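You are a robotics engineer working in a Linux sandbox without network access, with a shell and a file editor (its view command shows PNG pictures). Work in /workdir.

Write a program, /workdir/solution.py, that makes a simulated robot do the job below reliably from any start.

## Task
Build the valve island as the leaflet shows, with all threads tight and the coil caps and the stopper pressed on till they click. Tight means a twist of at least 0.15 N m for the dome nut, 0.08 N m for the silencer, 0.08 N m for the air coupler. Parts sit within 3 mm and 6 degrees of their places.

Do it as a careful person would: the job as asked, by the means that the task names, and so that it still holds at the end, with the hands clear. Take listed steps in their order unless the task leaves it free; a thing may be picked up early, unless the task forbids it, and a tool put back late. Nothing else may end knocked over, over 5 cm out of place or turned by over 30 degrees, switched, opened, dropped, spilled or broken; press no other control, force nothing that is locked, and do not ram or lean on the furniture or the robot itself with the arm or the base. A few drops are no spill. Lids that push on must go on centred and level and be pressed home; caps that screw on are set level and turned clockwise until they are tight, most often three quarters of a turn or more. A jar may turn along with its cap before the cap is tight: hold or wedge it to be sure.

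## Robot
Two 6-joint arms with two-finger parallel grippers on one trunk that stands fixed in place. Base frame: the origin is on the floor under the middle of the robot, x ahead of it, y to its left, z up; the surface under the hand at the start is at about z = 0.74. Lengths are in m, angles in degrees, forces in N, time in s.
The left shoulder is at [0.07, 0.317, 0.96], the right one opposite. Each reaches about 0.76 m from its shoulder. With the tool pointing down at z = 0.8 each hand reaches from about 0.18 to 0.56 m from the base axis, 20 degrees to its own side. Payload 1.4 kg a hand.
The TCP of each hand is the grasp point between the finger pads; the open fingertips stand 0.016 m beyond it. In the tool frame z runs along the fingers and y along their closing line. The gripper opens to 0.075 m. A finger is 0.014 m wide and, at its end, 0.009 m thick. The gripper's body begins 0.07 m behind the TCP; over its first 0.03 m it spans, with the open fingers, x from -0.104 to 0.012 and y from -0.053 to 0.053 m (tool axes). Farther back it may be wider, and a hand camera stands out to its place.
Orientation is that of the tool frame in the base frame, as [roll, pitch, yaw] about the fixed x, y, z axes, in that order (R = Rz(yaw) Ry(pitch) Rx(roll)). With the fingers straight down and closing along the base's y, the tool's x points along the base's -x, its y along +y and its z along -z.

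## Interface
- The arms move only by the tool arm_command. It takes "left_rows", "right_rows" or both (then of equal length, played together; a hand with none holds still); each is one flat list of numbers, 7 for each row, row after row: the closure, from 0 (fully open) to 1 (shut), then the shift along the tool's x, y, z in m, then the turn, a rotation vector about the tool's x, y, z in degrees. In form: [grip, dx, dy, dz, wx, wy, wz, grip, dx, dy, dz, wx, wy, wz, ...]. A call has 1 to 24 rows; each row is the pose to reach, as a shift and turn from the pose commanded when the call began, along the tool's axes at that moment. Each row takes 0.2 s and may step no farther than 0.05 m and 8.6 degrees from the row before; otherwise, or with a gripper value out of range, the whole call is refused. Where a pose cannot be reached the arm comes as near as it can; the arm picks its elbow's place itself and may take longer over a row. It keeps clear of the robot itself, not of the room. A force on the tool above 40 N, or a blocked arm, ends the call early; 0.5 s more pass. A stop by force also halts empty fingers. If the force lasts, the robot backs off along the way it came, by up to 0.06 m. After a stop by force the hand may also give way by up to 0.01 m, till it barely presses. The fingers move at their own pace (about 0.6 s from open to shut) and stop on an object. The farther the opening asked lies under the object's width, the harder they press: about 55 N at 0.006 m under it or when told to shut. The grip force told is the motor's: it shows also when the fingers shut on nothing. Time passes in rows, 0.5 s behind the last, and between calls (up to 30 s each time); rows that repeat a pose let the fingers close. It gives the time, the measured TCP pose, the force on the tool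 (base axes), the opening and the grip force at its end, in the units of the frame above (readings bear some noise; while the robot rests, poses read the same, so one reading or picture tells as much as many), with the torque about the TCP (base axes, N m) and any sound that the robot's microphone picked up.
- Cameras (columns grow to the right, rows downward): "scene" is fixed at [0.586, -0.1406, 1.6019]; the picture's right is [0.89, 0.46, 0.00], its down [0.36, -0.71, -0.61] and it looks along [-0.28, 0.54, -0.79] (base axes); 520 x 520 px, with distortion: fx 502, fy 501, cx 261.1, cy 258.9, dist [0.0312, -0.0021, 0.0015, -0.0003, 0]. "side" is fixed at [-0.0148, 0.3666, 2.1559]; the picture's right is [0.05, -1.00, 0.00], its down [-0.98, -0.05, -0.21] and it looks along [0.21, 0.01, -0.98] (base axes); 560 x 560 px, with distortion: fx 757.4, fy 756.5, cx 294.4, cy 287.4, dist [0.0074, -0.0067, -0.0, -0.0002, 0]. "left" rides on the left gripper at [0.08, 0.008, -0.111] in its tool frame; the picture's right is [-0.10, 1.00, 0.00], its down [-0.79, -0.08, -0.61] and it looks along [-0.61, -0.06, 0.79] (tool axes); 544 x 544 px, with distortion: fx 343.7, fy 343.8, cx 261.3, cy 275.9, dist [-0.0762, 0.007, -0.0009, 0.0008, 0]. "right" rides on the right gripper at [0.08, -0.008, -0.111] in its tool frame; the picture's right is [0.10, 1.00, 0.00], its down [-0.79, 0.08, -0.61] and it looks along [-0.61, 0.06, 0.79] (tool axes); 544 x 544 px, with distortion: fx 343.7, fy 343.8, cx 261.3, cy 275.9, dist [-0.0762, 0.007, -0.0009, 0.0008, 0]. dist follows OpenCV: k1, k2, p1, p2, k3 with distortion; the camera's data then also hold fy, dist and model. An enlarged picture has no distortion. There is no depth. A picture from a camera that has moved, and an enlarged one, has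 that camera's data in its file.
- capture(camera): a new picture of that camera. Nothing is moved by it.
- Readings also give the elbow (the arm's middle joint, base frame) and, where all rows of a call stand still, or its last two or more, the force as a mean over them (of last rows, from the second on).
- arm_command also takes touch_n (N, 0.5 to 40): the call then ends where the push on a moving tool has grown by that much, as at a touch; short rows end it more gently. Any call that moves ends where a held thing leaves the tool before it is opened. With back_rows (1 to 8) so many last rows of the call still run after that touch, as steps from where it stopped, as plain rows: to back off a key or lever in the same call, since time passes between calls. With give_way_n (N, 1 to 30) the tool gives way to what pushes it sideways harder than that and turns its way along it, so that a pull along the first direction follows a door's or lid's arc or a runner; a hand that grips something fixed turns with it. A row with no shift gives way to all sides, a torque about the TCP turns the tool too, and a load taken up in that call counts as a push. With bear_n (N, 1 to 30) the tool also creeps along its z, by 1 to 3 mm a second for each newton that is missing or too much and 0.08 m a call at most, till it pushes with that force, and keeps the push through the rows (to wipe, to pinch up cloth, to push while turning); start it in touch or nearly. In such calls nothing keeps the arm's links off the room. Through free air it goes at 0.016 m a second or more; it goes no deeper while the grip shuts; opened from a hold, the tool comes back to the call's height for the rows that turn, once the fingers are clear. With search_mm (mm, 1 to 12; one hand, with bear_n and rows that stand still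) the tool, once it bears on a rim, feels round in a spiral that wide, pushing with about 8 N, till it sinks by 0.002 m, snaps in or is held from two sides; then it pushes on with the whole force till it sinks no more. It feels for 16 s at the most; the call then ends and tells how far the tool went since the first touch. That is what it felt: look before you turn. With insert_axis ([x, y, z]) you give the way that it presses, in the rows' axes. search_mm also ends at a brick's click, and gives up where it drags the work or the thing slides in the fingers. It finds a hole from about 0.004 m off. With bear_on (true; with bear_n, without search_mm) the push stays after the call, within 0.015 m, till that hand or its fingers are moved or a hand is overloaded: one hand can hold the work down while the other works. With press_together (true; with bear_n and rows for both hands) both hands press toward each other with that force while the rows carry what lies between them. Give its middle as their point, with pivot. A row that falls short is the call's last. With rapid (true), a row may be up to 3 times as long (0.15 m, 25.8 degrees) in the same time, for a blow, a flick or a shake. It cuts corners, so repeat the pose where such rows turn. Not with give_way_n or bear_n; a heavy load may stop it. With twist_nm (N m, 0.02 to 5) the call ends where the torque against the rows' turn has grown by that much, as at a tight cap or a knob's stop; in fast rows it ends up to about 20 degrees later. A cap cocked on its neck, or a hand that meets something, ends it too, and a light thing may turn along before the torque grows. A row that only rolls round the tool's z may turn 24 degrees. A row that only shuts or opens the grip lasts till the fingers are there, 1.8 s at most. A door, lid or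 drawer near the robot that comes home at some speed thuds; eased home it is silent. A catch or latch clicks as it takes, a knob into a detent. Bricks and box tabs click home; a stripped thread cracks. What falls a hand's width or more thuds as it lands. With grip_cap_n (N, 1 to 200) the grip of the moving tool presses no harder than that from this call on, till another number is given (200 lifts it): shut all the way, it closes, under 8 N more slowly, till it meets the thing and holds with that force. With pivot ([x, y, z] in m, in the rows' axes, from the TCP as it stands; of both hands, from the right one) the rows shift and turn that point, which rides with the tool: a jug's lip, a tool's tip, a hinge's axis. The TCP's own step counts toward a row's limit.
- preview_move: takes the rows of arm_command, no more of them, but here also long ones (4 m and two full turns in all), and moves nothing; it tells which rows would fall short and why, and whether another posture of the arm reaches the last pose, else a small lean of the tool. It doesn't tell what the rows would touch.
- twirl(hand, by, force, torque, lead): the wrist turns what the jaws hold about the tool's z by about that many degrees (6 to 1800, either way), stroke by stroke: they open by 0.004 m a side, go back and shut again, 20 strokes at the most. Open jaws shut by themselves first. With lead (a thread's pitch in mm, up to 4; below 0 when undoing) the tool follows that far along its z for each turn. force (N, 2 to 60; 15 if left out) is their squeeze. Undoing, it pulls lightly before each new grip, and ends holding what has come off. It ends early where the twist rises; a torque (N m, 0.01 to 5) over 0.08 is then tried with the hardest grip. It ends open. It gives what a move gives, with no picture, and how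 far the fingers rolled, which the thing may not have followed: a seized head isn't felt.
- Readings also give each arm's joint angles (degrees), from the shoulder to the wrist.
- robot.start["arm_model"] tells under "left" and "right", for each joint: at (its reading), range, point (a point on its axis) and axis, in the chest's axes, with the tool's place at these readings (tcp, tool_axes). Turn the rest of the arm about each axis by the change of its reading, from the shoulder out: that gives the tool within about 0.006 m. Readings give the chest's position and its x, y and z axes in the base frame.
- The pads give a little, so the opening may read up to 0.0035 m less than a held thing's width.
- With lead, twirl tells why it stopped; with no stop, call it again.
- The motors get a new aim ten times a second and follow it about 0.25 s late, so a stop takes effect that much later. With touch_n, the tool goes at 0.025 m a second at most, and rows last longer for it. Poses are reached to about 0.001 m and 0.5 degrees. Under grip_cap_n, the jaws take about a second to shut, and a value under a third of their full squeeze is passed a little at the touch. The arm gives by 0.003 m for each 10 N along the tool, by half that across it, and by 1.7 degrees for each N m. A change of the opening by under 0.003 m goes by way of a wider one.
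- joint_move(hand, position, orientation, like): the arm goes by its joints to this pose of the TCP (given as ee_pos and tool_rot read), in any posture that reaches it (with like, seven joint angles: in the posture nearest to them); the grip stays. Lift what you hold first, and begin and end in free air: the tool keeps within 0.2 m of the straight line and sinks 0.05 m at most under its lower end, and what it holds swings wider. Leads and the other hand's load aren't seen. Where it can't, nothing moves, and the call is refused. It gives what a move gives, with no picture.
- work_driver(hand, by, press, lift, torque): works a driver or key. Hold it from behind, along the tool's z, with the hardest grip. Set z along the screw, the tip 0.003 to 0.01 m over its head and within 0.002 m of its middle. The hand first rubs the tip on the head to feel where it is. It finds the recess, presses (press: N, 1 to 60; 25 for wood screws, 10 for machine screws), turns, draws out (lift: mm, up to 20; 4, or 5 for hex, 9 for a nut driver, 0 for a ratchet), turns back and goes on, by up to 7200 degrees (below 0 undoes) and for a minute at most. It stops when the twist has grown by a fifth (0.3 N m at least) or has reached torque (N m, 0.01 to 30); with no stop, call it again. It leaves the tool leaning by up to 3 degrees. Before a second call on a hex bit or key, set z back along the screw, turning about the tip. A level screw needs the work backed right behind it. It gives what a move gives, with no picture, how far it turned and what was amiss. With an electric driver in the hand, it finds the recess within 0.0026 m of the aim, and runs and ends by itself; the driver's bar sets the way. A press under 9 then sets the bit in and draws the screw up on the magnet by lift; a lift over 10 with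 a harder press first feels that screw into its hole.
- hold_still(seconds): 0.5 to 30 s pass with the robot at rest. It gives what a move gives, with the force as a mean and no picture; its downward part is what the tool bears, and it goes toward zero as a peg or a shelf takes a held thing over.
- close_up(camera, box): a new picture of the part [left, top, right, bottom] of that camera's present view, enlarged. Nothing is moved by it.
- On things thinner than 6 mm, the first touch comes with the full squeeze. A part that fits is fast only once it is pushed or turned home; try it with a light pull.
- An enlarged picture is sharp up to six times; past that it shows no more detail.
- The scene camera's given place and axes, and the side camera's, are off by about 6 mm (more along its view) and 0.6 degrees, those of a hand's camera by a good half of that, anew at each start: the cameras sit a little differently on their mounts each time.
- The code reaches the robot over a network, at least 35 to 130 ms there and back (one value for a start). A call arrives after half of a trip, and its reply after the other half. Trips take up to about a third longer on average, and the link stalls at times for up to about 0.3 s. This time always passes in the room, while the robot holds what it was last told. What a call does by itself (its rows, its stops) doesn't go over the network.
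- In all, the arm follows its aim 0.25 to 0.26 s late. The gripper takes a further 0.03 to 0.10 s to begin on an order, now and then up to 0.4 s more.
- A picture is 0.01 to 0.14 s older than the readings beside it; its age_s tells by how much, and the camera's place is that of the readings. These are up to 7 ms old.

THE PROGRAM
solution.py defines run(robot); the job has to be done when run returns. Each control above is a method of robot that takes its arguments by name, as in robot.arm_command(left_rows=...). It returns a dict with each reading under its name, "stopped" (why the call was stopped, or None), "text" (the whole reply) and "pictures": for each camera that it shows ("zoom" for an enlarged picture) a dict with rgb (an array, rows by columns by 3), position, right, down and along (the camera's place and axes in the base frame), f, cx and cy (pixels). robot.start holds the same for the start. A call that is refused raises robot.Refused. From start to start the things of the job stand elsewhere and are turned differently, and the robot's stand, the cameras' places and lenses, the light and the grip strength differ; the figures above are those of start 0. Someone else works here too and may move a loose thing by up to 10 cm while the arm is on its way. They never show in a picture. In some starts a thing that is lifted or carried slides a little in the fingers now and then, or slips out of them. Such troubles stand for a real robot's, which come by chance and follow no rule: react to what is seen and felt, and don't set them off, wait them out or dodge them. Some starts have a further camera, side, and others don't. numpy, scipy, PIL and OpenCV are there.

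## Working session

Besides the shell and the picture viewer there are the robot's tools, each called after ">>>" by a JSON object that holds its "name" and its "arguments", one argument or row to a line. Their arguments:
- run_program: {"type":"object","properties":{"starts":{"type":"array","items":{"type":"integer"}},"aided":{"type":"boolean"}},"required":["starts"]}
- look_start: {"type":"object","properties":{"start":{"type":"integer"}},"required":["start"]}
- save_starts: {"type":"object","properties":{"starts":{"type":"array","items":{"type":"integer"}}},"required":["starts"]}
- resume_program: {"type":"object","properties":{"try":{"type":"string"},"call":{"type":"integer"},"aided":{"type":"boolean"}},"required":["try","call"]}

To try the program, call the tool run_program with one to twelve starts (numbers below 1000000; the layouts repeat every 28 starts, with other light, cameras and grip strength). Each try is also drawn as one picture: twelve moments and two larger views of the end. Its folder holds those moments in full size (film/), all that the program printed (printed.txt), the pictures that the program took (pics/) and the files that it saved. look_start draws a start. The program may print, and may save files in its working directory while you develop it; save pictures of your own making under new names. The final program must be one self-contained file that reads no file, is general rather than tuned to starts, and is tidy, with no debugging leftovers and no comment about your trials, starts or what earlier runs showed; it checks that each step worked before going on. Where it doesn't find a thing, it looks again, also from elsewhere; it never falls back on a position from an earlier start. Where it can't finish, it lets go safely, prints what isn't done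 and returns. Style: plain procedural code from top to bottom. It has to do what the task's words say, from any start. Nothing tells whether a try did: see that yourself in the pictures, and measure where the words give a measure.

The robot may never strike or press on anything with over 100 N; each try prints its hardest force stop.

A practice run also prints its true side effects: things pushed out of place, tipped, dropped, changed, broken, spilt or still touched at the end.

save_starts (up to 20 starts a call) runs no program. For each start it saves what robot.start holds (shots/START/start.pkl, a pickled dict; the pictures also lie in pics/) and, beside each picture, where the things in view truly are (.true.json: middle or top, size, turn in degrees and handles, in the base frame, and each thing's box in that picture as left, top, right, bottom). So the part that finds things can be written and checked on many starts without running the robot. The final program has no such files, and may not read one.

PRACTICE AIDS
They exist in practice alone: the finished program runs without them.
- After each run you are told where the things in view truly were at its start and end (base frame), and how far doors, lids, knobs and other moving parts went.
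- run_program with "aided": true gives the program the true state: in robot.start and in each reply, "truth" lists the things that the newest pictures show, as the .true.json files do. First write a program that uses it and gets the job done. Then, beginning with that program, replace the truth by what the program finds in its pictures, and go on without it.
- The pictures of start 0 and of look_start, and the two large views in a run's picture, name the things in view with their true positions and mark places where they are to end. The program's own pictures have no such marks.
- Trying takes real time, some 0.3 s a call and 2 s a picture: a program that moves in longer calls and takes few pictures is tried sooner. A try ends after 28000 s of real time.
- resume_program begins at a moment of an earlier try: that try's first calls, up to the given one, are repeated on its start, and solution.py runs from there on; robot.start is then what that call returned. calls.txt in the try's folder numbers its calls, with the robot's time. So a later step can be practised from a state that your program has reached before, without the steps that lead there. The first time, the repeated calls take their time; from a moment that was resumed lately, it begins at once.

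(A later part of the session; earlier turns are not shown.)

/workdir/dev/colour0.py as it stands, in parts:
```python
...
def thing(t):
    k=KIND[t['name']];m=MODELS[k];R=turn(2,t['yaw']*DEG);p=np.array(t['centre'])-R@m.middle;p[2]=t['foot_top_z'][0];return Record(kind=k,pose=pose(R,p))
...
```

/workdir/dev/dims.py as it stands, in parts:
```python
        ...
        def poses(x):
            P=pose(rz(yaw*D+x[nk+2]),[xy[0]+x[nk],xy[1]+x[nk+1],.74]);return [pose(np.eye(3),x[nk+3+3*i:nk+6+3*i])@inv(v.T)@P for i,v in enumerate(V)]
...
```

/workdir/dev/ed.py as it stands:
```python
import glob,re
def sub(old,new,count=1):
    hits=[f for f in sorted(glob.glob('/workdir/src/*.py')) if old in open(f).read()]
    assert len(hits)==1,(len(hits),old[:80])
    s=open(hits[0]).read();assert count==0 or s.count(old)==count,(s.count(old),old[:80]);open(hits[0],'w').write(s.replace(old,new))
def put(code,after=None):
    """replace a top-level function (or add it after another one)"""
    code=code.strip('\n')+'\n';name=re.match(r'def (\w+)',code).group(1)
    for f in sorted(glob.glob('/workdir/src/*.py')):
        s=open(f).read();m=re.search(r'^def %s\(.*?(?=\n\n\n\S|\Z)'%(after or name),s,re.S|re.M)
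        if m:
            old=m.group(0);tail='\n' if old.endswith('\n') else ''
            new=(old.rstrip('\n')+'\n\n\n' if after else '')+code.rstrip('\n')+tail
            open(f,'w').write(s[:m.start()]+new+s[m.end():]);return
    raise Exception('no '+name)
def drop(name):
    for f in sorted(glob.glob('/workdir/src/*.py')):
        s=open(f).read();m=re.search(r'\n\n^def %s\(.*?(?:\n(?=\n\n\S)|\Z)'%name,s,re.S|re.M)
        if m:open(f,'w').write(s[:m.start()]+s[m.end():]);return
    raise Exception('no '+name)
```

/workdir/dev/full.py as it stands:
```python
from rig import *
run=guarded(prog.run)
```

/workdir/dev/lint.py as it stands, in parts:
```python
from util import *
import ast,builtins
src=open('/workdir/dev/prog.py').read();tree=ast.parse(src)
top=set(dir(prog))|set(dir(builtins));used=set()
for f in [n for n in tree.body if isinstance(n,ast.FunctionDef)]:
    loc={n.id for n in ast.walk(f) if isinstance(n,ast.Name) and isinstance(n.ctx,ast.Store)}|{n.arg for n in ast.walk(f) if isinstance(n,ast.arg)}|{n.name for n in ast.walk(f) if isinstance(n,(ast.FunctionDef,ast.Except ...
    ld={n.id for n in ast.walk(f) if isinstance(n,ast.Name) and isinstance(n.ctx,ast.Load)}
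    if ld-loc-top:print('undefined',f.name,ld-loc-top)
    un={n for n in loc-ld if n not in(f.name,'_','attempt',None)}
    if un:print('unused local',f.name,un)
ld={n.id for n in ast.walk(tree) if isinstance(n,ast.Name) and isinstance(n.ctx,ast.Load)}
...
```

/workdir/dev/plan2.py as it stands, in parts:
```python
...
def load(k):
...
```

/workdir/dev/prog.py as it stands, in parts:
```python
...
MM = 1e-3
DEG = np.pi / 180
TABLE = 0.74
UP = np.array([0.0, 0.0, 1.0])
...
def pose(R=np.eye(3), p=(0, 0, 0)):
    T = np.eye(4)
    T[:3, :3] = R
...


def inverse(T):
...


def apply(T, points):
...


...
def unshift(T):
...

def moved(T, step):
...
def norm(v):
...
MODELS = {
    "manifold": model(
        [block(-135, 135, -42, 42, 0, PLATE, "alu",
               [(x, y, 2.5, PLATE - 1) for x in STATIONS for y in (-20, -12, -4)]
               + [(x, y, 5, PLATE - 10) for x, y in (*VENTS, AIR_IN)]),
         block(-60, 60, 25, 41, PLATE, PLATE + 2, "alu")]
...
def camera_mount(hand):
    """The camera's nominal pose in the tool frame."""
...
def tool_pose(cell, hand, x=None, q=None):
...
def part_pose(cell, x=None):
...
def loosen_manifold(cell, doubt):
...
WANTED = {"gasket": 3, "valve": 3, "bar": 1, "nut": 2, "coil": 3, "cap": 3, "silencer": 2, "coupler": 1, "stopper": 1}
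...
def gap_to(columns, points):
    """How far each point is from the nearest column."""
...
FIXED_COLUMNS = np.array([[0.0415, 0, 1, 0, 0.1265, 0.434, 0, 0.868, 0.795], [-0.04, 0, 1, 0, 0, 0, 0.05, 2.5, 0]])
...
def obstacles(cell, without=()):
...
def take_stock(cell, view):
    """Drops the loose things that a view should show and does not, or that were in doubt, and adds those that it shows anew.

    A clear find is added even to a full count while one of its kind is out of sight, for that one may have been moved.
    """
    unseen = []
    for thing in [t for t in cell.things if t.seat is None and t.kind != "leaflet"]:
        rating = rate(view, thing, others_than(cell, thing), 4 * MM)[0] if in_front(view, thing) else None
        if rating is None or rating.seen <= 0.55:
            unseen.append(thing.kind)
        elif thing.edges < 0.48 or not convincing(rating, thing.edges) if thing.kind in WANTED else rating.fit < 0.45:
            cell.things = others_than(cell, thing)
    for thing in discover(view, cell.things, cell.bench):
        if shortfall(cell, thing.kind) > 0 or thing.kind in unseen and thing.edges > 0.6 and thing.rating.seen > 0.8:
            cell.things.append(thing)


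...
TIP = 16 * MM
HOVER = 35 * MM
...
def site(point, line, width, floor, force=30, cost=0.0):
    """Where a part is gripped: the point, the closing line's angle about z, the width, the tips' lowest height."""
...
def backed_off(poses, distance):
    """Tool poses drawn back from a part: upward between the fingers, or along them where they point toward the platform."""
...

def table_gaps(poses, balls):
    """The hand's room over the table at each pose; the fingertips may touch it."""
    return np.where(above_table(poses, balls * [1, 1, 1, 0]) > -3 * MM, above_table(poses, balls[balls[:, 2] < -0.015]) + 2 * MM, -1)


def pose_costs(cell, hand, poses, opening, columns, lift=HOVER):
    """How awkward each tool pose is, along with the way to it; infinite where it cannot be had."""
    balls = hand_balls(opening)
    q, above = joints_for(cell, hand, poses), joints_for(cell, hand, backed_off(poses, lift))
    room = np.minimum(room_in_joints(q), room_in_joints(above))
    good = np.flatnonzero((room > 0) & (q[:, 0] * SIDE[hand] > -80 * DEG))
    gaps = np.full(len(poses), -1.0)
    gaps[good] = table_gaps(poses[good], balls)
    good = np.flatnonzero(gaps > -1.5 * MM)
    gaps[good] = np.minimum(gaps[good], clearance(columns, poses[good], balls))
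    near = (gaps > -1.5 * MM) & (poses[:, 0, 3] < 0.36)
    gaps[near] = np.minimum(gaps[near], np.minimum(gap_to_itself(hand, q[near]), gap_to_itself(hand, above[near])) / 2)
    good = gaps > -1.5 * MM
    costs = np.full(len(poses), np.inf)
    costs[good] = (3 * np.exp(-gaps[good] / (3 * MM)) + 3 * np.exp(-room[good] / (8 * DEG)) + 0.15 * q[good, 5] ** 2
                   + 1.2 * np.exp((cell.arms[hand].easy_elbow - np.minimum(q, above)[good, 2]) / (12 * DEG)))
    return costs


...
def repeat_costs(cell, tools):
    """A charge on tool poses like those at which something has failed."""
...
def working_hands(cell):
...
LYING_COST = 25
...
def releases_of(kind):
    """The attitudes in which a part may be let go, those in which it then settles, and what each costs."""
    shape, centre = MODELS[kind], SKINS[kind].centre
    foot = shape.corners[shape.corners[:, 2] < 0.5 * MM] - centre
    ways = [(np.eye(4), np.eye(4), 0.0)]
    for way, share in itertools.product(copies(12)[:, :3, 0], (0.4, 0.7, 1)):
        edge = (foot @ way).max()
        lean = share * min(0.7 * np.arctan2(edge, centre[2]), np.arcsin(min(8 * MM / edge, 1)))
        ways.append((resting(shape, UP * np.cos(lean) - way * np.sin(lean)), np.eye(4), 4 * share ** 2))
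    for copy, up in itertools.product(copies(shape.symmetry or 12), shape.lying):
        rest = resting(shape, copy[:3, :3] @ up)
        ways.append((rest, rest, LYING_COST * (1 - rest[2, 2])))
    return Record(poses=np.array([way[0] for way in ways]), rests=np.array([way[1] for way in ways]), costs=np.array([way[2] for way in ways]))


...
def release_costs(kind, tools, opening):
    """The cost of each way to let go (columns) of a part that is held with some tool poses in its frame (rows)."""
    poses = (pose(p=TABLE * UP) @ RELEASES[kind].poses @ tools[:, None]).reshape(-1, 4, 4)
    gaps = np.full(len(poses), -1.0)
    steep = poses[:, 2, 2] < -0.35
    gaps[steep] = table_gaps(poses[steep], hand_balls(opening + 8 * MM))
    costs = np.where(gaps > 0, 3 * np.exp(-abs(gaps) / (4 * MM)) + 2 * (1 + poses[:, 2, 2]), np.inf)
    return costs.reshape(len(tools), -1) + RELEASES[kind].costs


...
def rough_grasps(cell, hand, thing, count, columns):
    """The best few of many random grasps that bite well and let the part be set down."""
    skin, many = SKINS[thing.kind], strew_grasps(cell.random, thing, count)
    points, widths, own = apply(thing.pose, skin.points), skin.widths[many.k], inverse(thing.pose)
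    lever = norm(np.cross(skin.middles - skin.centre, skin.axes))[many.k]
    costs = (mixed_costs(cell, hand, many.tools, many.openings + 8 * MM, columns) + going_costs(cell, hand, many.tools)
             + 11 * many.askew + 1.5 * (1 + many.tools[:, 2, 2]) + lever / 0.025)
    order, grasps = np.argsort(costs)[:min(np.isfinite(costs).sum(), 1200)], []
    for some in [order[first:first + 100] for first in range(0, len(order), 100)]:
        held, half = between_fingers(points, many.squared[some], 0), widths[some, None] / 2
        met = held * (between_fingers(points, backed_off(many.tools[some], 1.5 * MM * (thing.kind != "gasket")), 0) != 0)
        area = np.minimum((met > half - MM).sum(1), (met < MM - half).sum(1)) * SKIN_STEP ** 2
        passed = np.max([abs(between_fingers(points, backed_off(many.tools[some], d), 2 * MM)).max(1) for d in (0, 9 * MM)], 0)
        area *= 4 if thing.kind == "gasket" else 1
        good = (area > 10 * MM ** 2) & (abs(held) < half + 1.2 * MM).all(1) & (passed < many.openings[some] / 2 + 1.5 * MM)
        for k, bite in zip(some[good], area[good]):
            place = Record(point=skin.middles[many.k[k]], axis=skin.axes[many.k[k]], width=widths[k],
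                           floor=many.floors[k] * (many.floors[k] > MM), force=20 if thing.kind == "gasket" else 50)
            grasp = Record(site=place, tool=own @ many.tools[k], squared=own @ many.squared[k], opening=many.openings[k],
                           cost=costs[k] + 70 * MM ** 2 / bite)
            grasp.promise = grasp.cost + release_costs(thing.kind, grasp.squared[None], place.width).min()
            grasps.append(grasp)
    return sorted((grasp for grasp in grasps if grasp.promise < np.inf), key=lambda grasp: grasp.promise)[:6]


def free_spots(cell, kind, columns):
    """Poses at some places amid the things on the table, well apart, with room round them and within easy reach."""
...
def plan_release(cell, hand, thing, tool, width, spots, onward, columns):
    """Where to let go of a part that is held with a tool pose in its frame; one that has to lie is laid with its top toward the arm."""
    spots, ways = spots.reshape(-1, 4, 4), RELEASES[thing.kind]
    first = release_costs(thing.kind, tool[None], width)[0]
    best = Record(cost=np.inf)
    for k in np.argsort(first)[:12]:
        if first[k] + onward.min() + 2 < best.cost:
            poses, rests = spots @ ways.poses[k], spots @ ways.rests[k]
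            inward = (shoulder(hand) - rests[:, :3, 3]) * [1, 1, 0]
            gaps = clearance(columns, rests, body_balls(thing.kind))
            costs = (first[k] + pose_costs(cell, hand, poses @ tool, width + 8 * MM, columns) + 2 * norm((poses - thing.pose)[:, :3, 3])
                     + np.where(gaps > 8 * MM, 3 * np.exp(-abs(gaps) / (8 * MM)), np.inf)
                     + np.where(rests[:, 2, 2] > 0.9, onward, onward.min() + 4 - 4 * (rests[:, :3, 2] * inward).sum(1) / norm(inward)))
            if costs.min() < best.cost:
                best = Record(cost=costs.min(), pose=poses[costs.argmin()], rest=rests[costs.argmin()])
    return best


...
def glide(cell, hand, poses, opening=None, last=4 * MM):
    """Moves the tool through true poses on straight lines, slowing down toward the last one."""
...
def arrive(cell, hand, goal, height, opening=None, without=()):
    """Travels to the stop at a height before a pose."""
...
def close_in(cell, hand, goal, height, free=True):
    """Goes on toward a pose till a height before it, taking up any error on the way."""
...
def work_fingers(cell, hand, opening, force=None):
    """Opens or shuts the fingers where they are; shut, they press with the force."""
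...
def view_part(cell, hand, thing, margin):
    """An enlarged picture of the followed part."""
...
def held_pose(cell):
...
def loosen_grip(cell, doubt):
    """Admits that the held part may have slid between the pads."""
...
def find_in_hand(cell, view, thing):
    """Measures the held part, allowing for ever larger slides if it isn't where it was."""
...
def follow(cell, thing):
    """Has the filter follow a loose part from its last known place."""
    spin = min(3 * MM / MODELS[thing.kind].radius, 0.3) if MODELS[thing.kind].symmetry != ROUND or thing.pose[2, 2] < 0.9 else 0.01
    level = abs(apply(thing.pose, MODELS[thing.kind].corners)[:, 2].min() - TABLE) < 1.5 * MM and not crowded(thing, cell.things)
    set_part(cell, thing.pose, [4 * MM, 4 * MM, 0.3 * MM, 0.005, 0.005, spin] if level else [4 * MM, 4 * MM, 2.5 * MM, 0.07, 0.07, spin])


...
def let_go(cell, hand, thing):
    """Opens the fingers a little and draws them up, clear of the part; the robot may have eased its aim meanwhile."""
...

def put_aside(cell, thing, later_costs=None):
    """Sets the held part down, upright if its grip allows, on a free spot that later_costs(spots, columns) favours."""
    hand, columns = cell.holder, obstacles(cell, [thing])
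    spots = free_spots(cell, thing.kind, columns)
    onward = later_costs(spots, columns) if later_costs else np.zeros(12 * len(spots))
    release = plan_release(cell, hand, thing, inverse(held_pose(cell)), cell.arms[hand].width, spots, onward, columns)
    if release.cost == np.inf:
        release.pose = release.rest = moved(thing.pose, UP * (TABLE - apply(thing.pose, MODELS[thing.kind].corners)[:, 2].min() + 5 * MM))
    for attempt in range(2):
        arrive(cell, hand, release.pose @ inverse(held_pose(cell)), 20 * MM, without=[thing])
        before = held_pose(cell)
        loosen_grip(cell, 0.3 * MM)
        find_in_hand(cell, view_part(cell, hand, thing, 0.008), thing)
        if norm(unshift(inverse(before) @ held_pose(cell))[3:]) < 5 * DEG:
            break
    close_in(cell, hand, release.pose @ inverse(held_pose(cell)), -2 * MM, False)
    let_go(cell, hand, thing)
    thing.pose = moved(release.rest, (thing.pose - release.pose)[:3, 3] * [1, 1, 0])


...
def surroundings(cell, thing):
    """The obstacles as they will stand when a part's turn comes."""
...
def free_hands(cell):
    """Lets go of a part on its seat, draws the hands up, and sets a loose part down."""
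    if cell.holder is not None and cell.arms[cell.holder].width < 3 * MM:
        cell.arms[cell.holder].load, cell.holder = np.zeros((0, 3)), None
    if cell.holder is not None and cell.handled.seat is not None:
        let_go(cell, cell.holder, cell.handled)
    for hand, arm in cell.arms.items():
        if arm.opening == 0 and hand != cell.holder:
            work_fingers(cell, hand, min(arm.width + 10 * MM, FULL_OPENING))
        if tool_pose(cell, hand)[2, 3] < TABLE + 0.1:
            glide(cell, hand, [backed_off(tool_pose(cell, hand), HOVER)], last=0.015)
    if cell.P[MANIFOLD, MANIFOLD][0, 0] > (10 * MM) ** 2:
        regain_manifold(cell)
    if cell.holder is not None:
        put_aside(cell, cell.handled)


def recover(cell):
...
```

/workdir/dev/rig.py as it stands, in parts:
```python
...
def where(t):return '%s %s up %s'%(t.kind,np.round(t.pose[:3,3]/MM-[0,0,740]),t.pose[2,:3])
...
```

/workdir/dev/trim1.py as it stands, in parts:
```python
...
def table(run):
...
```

View /workdir/dev/top.png

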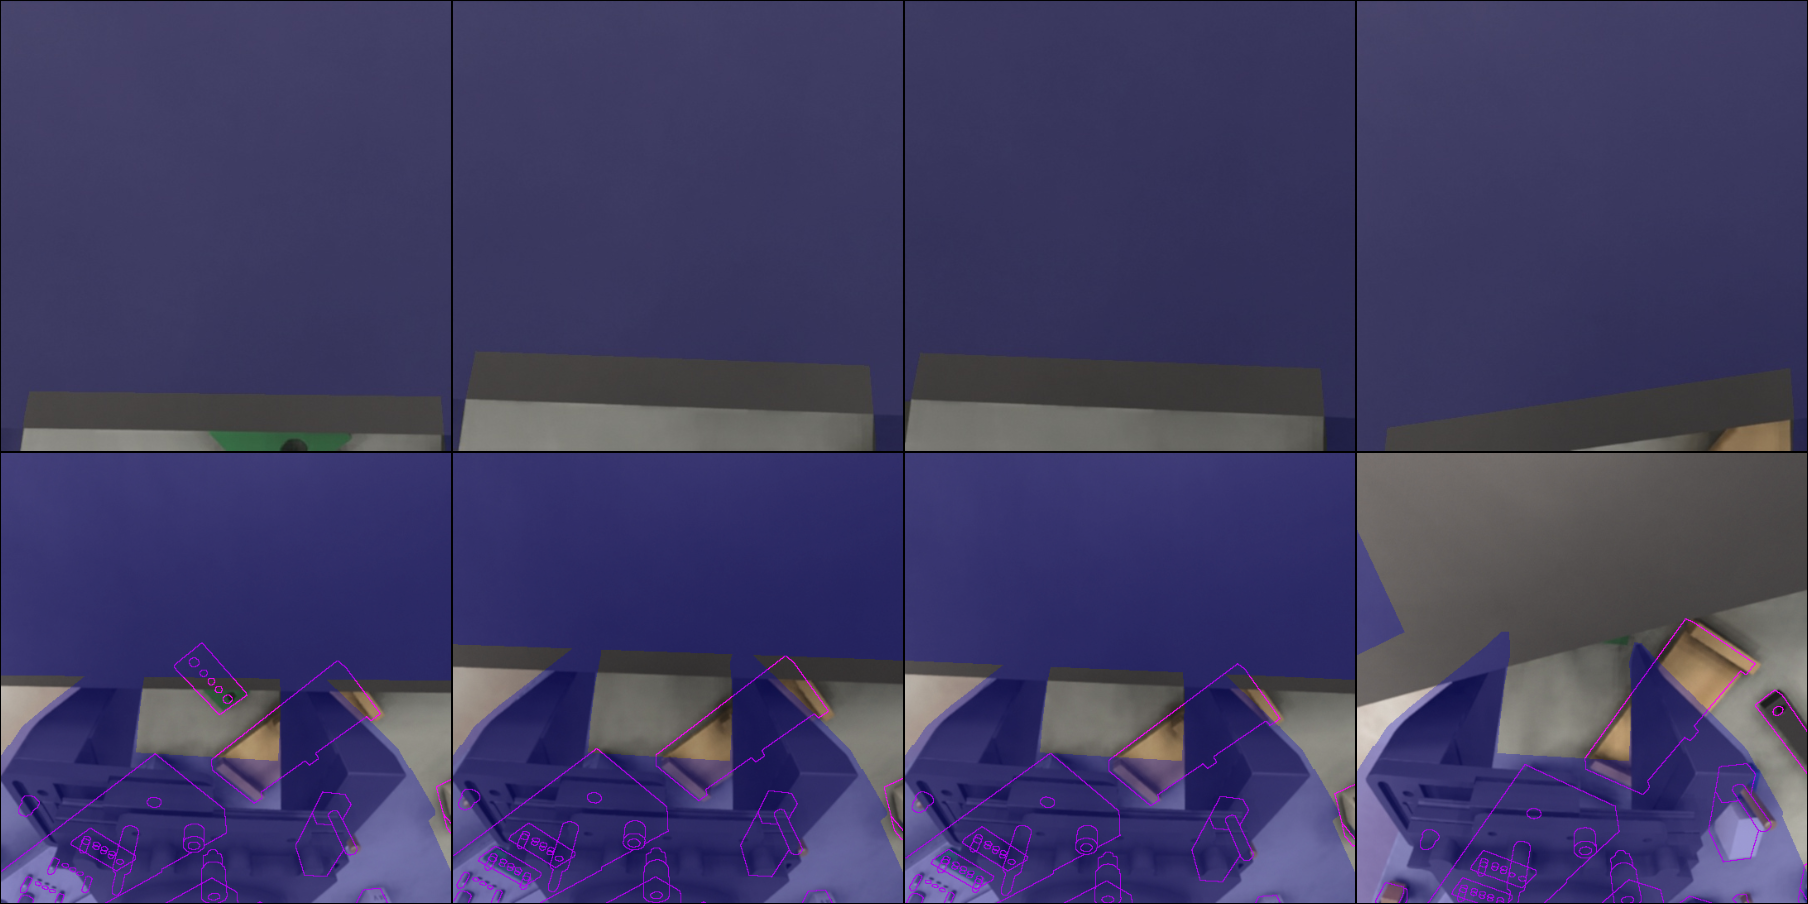

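```bash
cd /workdir; grep -n -A22 "^def columns_of" src/*.py | cut -d- -f3- | cut -c1-200; grep -n -A14 "^def gap_to(" src/*.py | cut -d- -f3-;  grep -n -A24 "^def find_leaflet" src/*.py | cut -d- -f3-; grep -n -A16 "^def paint(" src/*.py | cut -d- -f3-
```

```text
src/g_finding.py:233:def columns_of(thing):
    """Upright columns that hold a thing: x, y, cosine and sine of the turn, half sizes, rounding, top, bottom."""
    solids, T = MODELS[thing.kind].solids, thing.pose
    if thing.kind == "leaflet":
        solids = [block(-211, 211, 150 * k / 8, 220, 0, 260 * (k + 1) / 8, "white") for k in range(8)]
    columns = []
    for solid in solids:
        corners = apply(T, solid.corners)
        if solid.round is not None and abs(T[2, 2]) > 0.99:
            columns.append([*corners.mean(0)[:2], 1, 0, 0, 0, solid.round[2:].max(), corners[:, 2].max(), 0])
            continue
        (x, y), (w, h), angle = cv2.minAreaRect((corners[:, :2] / MM).astype(np.float32))
        columns.append([x * MM, y * MM, np.cos(angle * DEG), np.sin(angle * DEG), w * MM / 2, h * MM / 2, 0, corners[:, 2].max(), 0])
    return np.array(columns)


def gap_to(columns, points):
    """How far each point is from the nearest column."""
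    dx, dy = points[..., :1] - columns[:, 0], points[..., 1:2] - columns[:, 1]
    a = abs(dx * columns[:, 2] + dy * columns[:, 3]) - columns[:, 4]
    b = abs(dy * columns[:, 2] - dx * columns[:, 3]) - columns[:, 5]
    aside = np.hypot(np.maximum(a, 0), np.maximum(b, 0)) + np.minimum(np.maximum(a, b), 0) - columns[:, 6]
    beyond = np.maximum(points[..., 2:] - columns[:, 7], columns[:, 8] - points[..., 2:])
src/g_finding.py:249:def gap_to(columns, points):
    """How far each point is from the nearest column."""
    dx, dy = points[..., :1] - columns[:, 0], points[..., 1:2] - columns[:, 1]
    a = abs(dx * columns[:, 2] + dy * columns[:, 3]) - columns[:, 4]
    b = abs(dy * columns[:, 2] - dx * columns[:, 3]) - columns[:, 5]
    aside = np.hypot(np.maximum(a, 0), np.maximum(b, 0)) + np.minimum(np.maximum(a, b), 0) - columns[:, 6]
    beyond = np.maximum(points[..., 2:] - columns[:, 7], columns[:, 8] - points[..., 2:])
    return np.maximum(aside, beyond).min(-1, initial=1.0)


def crowded(thing, things):
    """Whether a thing lies so near another that it may rest on it."""
    others = [columns_of(t) for t in things if t is not thing and t.kind != "leaflet"]
    corners = apply(thing.pose, MODELS[thing.kind].corners)
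    points = np.vstack([corners + (corners[::-1] - corners) * k for k in np.linspace(0, 0.5, 8)]) * [1, 1, 0]
src/g_finding.py:211:def find_leaflet(view, things):
    """The leaflet stands beyond the work and faces it; it is told from the wall by the table before its foot."""
    work = things[0].pose
    away = work[:3, 1] * np.sign(work[0, 1])
    heading = np.arctan2(away[1], away[0]) - np.pi / 2
    along = np.linspace(-0.2, 0.2, 41)[:, None] * [1, 0, 0]
    paper = np.vstack([along + [0, 0.15 * k, 0.26 * k] for k in (0.02, 0.05, 0.3, 0.6, 0.95)])
    table = np.vstack([along + [0, y, 0] for y in (-0.008, -0.02)]
                      + [[[x, y, 0] for x in (-0.22, -0.24, 0.22, 0.24) for y in np.linspace(-0.01, 0.02, 6)]])
    poses = np.array([pose(turn(2, heading), work[:3, 3]) @ pose(turn(2, angle * DEG), [x, y, 0]) for angle in range(-24, 25, 3)
                      for x in np.arange(-0.16, 0.161, 0.01) for y in np.arange(0.24, 0.42, 0.008)])
    codes = colour_codes(cv2.blur(view.rgb, (5, 5)), view.table)
    votes = np.tanh(LOG_FITS[STUFFS["white"], codes] - LOG_FITS[STUFFS["table"], codes]) * (view.hidden == 0)
    scores = 0
    for points, sign in ((paper, 1), (table, -2)):
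        pixels = pixels_of(view, points @ poses[:, :3, :3].transpose(0, 2, 1) + poses[:, None, :3, 3])
        scores = scores + sign * (sample(votes.astype(np.float32), pixels) * in_sight(view, pixels)).sum(1)
    return Record(kind="leaflet", pose=poses[scores.argmax()], seat=None)


# ---------------------------------------------------------------- things as obstacles

def columns_of(thing):
    """Upright columns that hold a thing: x, y, cosine and sine of the turn, half sizes, rounding, top, bottom."""
    solids, T = MODELS[thing.kind].solids, thing.pose
src/d_vision.py:106:def paint(canvas, view, shape, T, value=None):
    """Draws a model at the pose T, each pixel holding the number of its stuff."""
    T = inverse(view.pose) @ T
    points = apply(T, shape.points)
    if points[:, 2].max() < 0.02:
        return canvas
    pixels = np.round(project(view, points) * 16).astype(np.int32)
    eye = -T[:3, 3] @ T[:3, :3]
    in_front = shape.parting[..., :3] @ eye > shape.parting[..., 3]
    for i in np.argsort(-in_front.sum(1)):
        solid = shape.solids[i]
        outline = cv2.convexHull(pixels[shape.ends[i]:shape.ends[i + 1]])
        cv2.fillConvexPoly(canvas, outline, value or STUFFS[solid.stuff], cv2.LINE_8, 4)
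        for k, (owner, _, on_top) in enumerate(shape.rims if len(solid.holes) and not value else (), len(shape.solids)):
            if owner == i and (eye[2] > solid.z1 if on_top else eye[2] < solid.z0):
                cv2.fillConvexPoly(canvas, pixels[shape.ends[k]:shape.ends[k + 1]], STUFFS["hole"], cv2.LINE_8, 4)
    return canvas
```

```bash
cd /workdir/dev; cat > e.py <<'E'
from ed import *
put('''def sight_gaps(poses, lift):
    """By how much the camera's line of sight to the fingertips' place at each tool pose clears the platform on the way there."""
    tips, eyes = poses @ np.r_[TIP * UP, 1], backed_off(poses, lift) @ camera_mount("left")[:, 3]
    return gap_to(FIXED_COLUMNS[:1], np.linspace(tips, eyes, 16)[..., :3]).min(0)''','table_gaps')
sub('''    near = (gaps > -1.5 * MM) & (poses[:, 0, 3] < 0.36)
    gaps[near] = np.minimum(gaps[near], np.minimum(gap_to_itself''','''    gaps[good] = np.minimum(gaps[good], sight_gaps(poses[good], lift) - 4 * MM)
    near = (gaps > -1.5 * MM) & (poses[:, 0, 3] < 0.36)
    gaps[near] = np.minimum(gaps[near], np.minimum(gap_to_itself''')
sub("lean = share * min(0.7 * np.arctan2(edge, centre[2]), np.arcsin(min(8 * MM / edge, 1)))",
    "lean = share * min(np.arctan2(edge, 1.1 * shape.corners[:, 2].max()), np.arcsin(min(8 * MM / edge, 1)))")
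sub("    steep = poses[:, 2, 2] < -0.35\n","    steep = (poses[:, 2, 2] < -0.35) & (abs(poses[:, 2, 1]) < 0.7)\n")
sub('''    order, grasps = np.argsort(costs)[:min(np.isfinite(costs).sum(), 1200)], []''',
'''    sideways = np.interp(-many.squared[:, :3, 2] @ thing.pose[:3, 2], [0.3, 0.6], [LYING_COST, 0])
    order, grasps = np.argsort(costs + sideways)[:min(np.isfinite(costs).sum(), 1200)], []''')
sub('''            costs = (first[k] + pose_costs(cell, hand, poses @ tool, width + 8 * MM, columns) + 2 * norm((poses - thing.pose)[:, :3, 3])
                     + np.where(gaps > 8 * MM, 3 * np.exp(-abs(gaps) / (8 * MM)), np.inf)
''','''            costs = (first[k] + pose_costs(cell, hand, poses @ tool, width + 8 * MM, columns) + repeat_costs(cell, poses @ tool)
                     + 2 * norm((poses - thing.pose)[:, :3, 3]) + np.where(gaps > 10 * MM, 20 * np.exp(-abs(gaps) / (7 * MM)), np.inf)
''')
put('''def put_aside(cell, thing, later_costs=None):
    """Sets the held part down, upright if its grip allows, on a free spot that later_costs(spots, columns) favours."""
    hand, columns = cell.holder, obstacles(cell, [thing])
    for attempt in range(3):
        spots = free_spots(cell, thing.kind, columns)
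        onward = later_costs(spots, columns) if later_costs else np.zeros(12 * len(spots))
        release = plan_release(cell, hand, thing, inverse(held_pose(cell)), cell.arms[hand].width, spots, onward, columns)
        if release.cost == np.inf:
            release.pose = release.rest = moved(thing.pose, UP * (5 * MM - height_of(thing.kind, thing.pose)))
        lower_onto(cell, hand, thing, release.pose)
        landed = height_of(thing.kind, part_pose(cell)) < 9 * MM
        if not landed or release.pose[2, 2] < 0.999:
            cell.tried.append(tool_pose(cell, hand))
        if landed or attempt == 2:
            break
        glide(cell, hand, [backed_off(tool_pose(cell, hand), HOVER)], last=0.015)
        loosen_manifold(cell, 3 * MM)
    let_go(cell, hand, thing)
    thing.pose = moved(release.rest, (thing.pose - release.pose)[:3, 3] * [1, 1, 0])''')
put('''def lower_onto(cell, hand, thing, goal):
    """Carries the held part over a pose, sees how it lies in the fingers, and lowers it."""
    for attempt in range(2):
        arrive(cell, hand, goal @ inverse(held_pose(cell)), 20 * MM, without=[thing])
        before = held_pose(cell)
        loosen_grip(cell, 0.3 * MM)
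        find_in_hand(cell, view_part(cell, hand, thing, 0.008), thing)
        if norm(unshift(inverse(before) @ held_pose(cell))[3:]) < 5 * DEG:
            break
    close_in(cell, hand, goal @ inverse(held_pose(cell)), -2 * MM, False)''','let_go')
put('''def height_of(kind, T):
    """How far a part at the pose T is over the table."""
    return apply(T, MODELS[kind].corners)[:, 2].min() - TABLE''','others_than')
sub("abs(apply(thing.pose, MODELS[thing.kind].corners)[:, 2].min() - TABLE) < 1.5 * MM","abs(height_of(thing.kind, thing.pose)) < 1.5 * MM")
sub('''    if cell.holder is not None and cell.arms[cell.holder].width < 3 * MM:
''','''    if cell.holder is not None:
        work_fingers(cell, cell.holder, 0)
    if cell.holder is not None and cell.arms[cell.holder].width < 3 * MM:
''')
E
python e.py; python lint.py; cd ..; cat > dev/stats.py <<'E'
from top import *
from multiprocessing import Pool
def best(cell,t,cols,lim=9):
    b=(np.inf,None,None)
    for count in (1500,12000,40000):
        for h in working_hands(cell):
            for g in rough_grasps(cell,h,t,count,cols):
                if g.cost<b[0]:b=(g.cost,h,g)
        if b[0]<lim:break
    return b
def d(b,t):
    if b[1] is None:return '--'
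    g=b[2];return '%s%.0f(t%.0f w%.0f p%.0f)'%(b[1][0],b[0],np.arccos(-(t.pose@g.tool)[2,2])/DEG,g.site.width/MM,g.promise)
def one(k):
    cell=load(k);s='%d: '%k
    for t in [t for t in cell.things if t.kind in WANTED and t.seat is None]:
        b=best(cell,t,surroundings(cell,t))
        if b[0]>=9:s+=' %s(%.0f,%.0f%s) %s now %s;'%(t.kind,*t.pose[:2,3]*1000,'' if t.pose[2,2]>.9 else ' L',d(b,t),d(best(cell,t,obstacles(cell,[t])),t))
    return s
if __name__=='__main__':
    for r in Pool(2).imap(one,[int(a) for a in sys.argv[1:]] or range(28)):print(r,flush=True)
E
time OMP_NUM_THREADS=1 python dev/stats.py
```

```text
unused ['run'] 3100 lines
0:  nut(165,327) -- now --;
1: 
2:  gasket(164,339) -- now --; coil(174,80) r10(t33 w36 p10) now l11(t33 w36 p11);
3:  bar(672,-171) r18(t41 w16 p19) now r16(t46 w16 p17);
4: 
5: 
6:  stopper(734,60 L) -- now --; coil(157,-123) -- now --;
7: 
8: 
9:  nut(738,-92) r11(t55 w10 p12) now r12(t55 w10 p14);
10:  bar(668,-132) l9(t49 w16 p10) now l10(t46 w16 p11); gasket(174,44) l10(t20 w48 p10) now r6(t24 w48 p6);
11: 
12:  gasket(206,-198) l16(t41 w24 p16) now l15(t40 w24 p16);
13: 
14:  nut(729,-3) -- now --;
15: 
16: 
17: 
18: 
19:  bar(734,-125) r14(t52 w16 p16) now r14(t52 w16 p15);
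20: 
21:  bar(468,-156) r10(t2 w16 p10) now r9(t1 w16 p9);
22: 
23: 
24: 
25: 
26:  valve(783,337) l10(t57 w22 p12) now l11(t59 w22 p13); stopper(730,3) -- now --;
27: 
real	9m5.949s
user	15m21.956s
sys	0m1.498s
```

```bash
cd /workdir; ls; wc -l src/*.py; cat solution.py; ls runs | tail -20
```

```text
dev
pics
runs
shots
solution.py
src
src_bak1
src_bak2
src_bak3
src_bak4
src_bak5
src_bak6
src_bak7
start0
   170 src/a_geometry.py
   156 src/b_shapes.py
    42 src/c_colours.py
   354 src/d_vision.py
   161 src/e_calibration.py
   164 src/f_motion.py
   264 src/g_finding.py
   213 src/h_looking.py
   349 src/i_routes.py
   330 src/j_grasps.py
   254 src/k_handling.py
   183 src/k_pushing.py
   251 src/l_mounting.py
   208 src/n_job.py
  3099 total
import sys;sys.path.insert(0,'/workdir/dev')
from full import run
030_start47
030_start50
030_start59
030_start67
031_start0
031_start14
031_start2
031_start26
032_start56
032_start58
032_start66
032_start68
032_start70
032_start73
032_start74
032_start76
032_start77
032_start79
032_start81
032_start82
```

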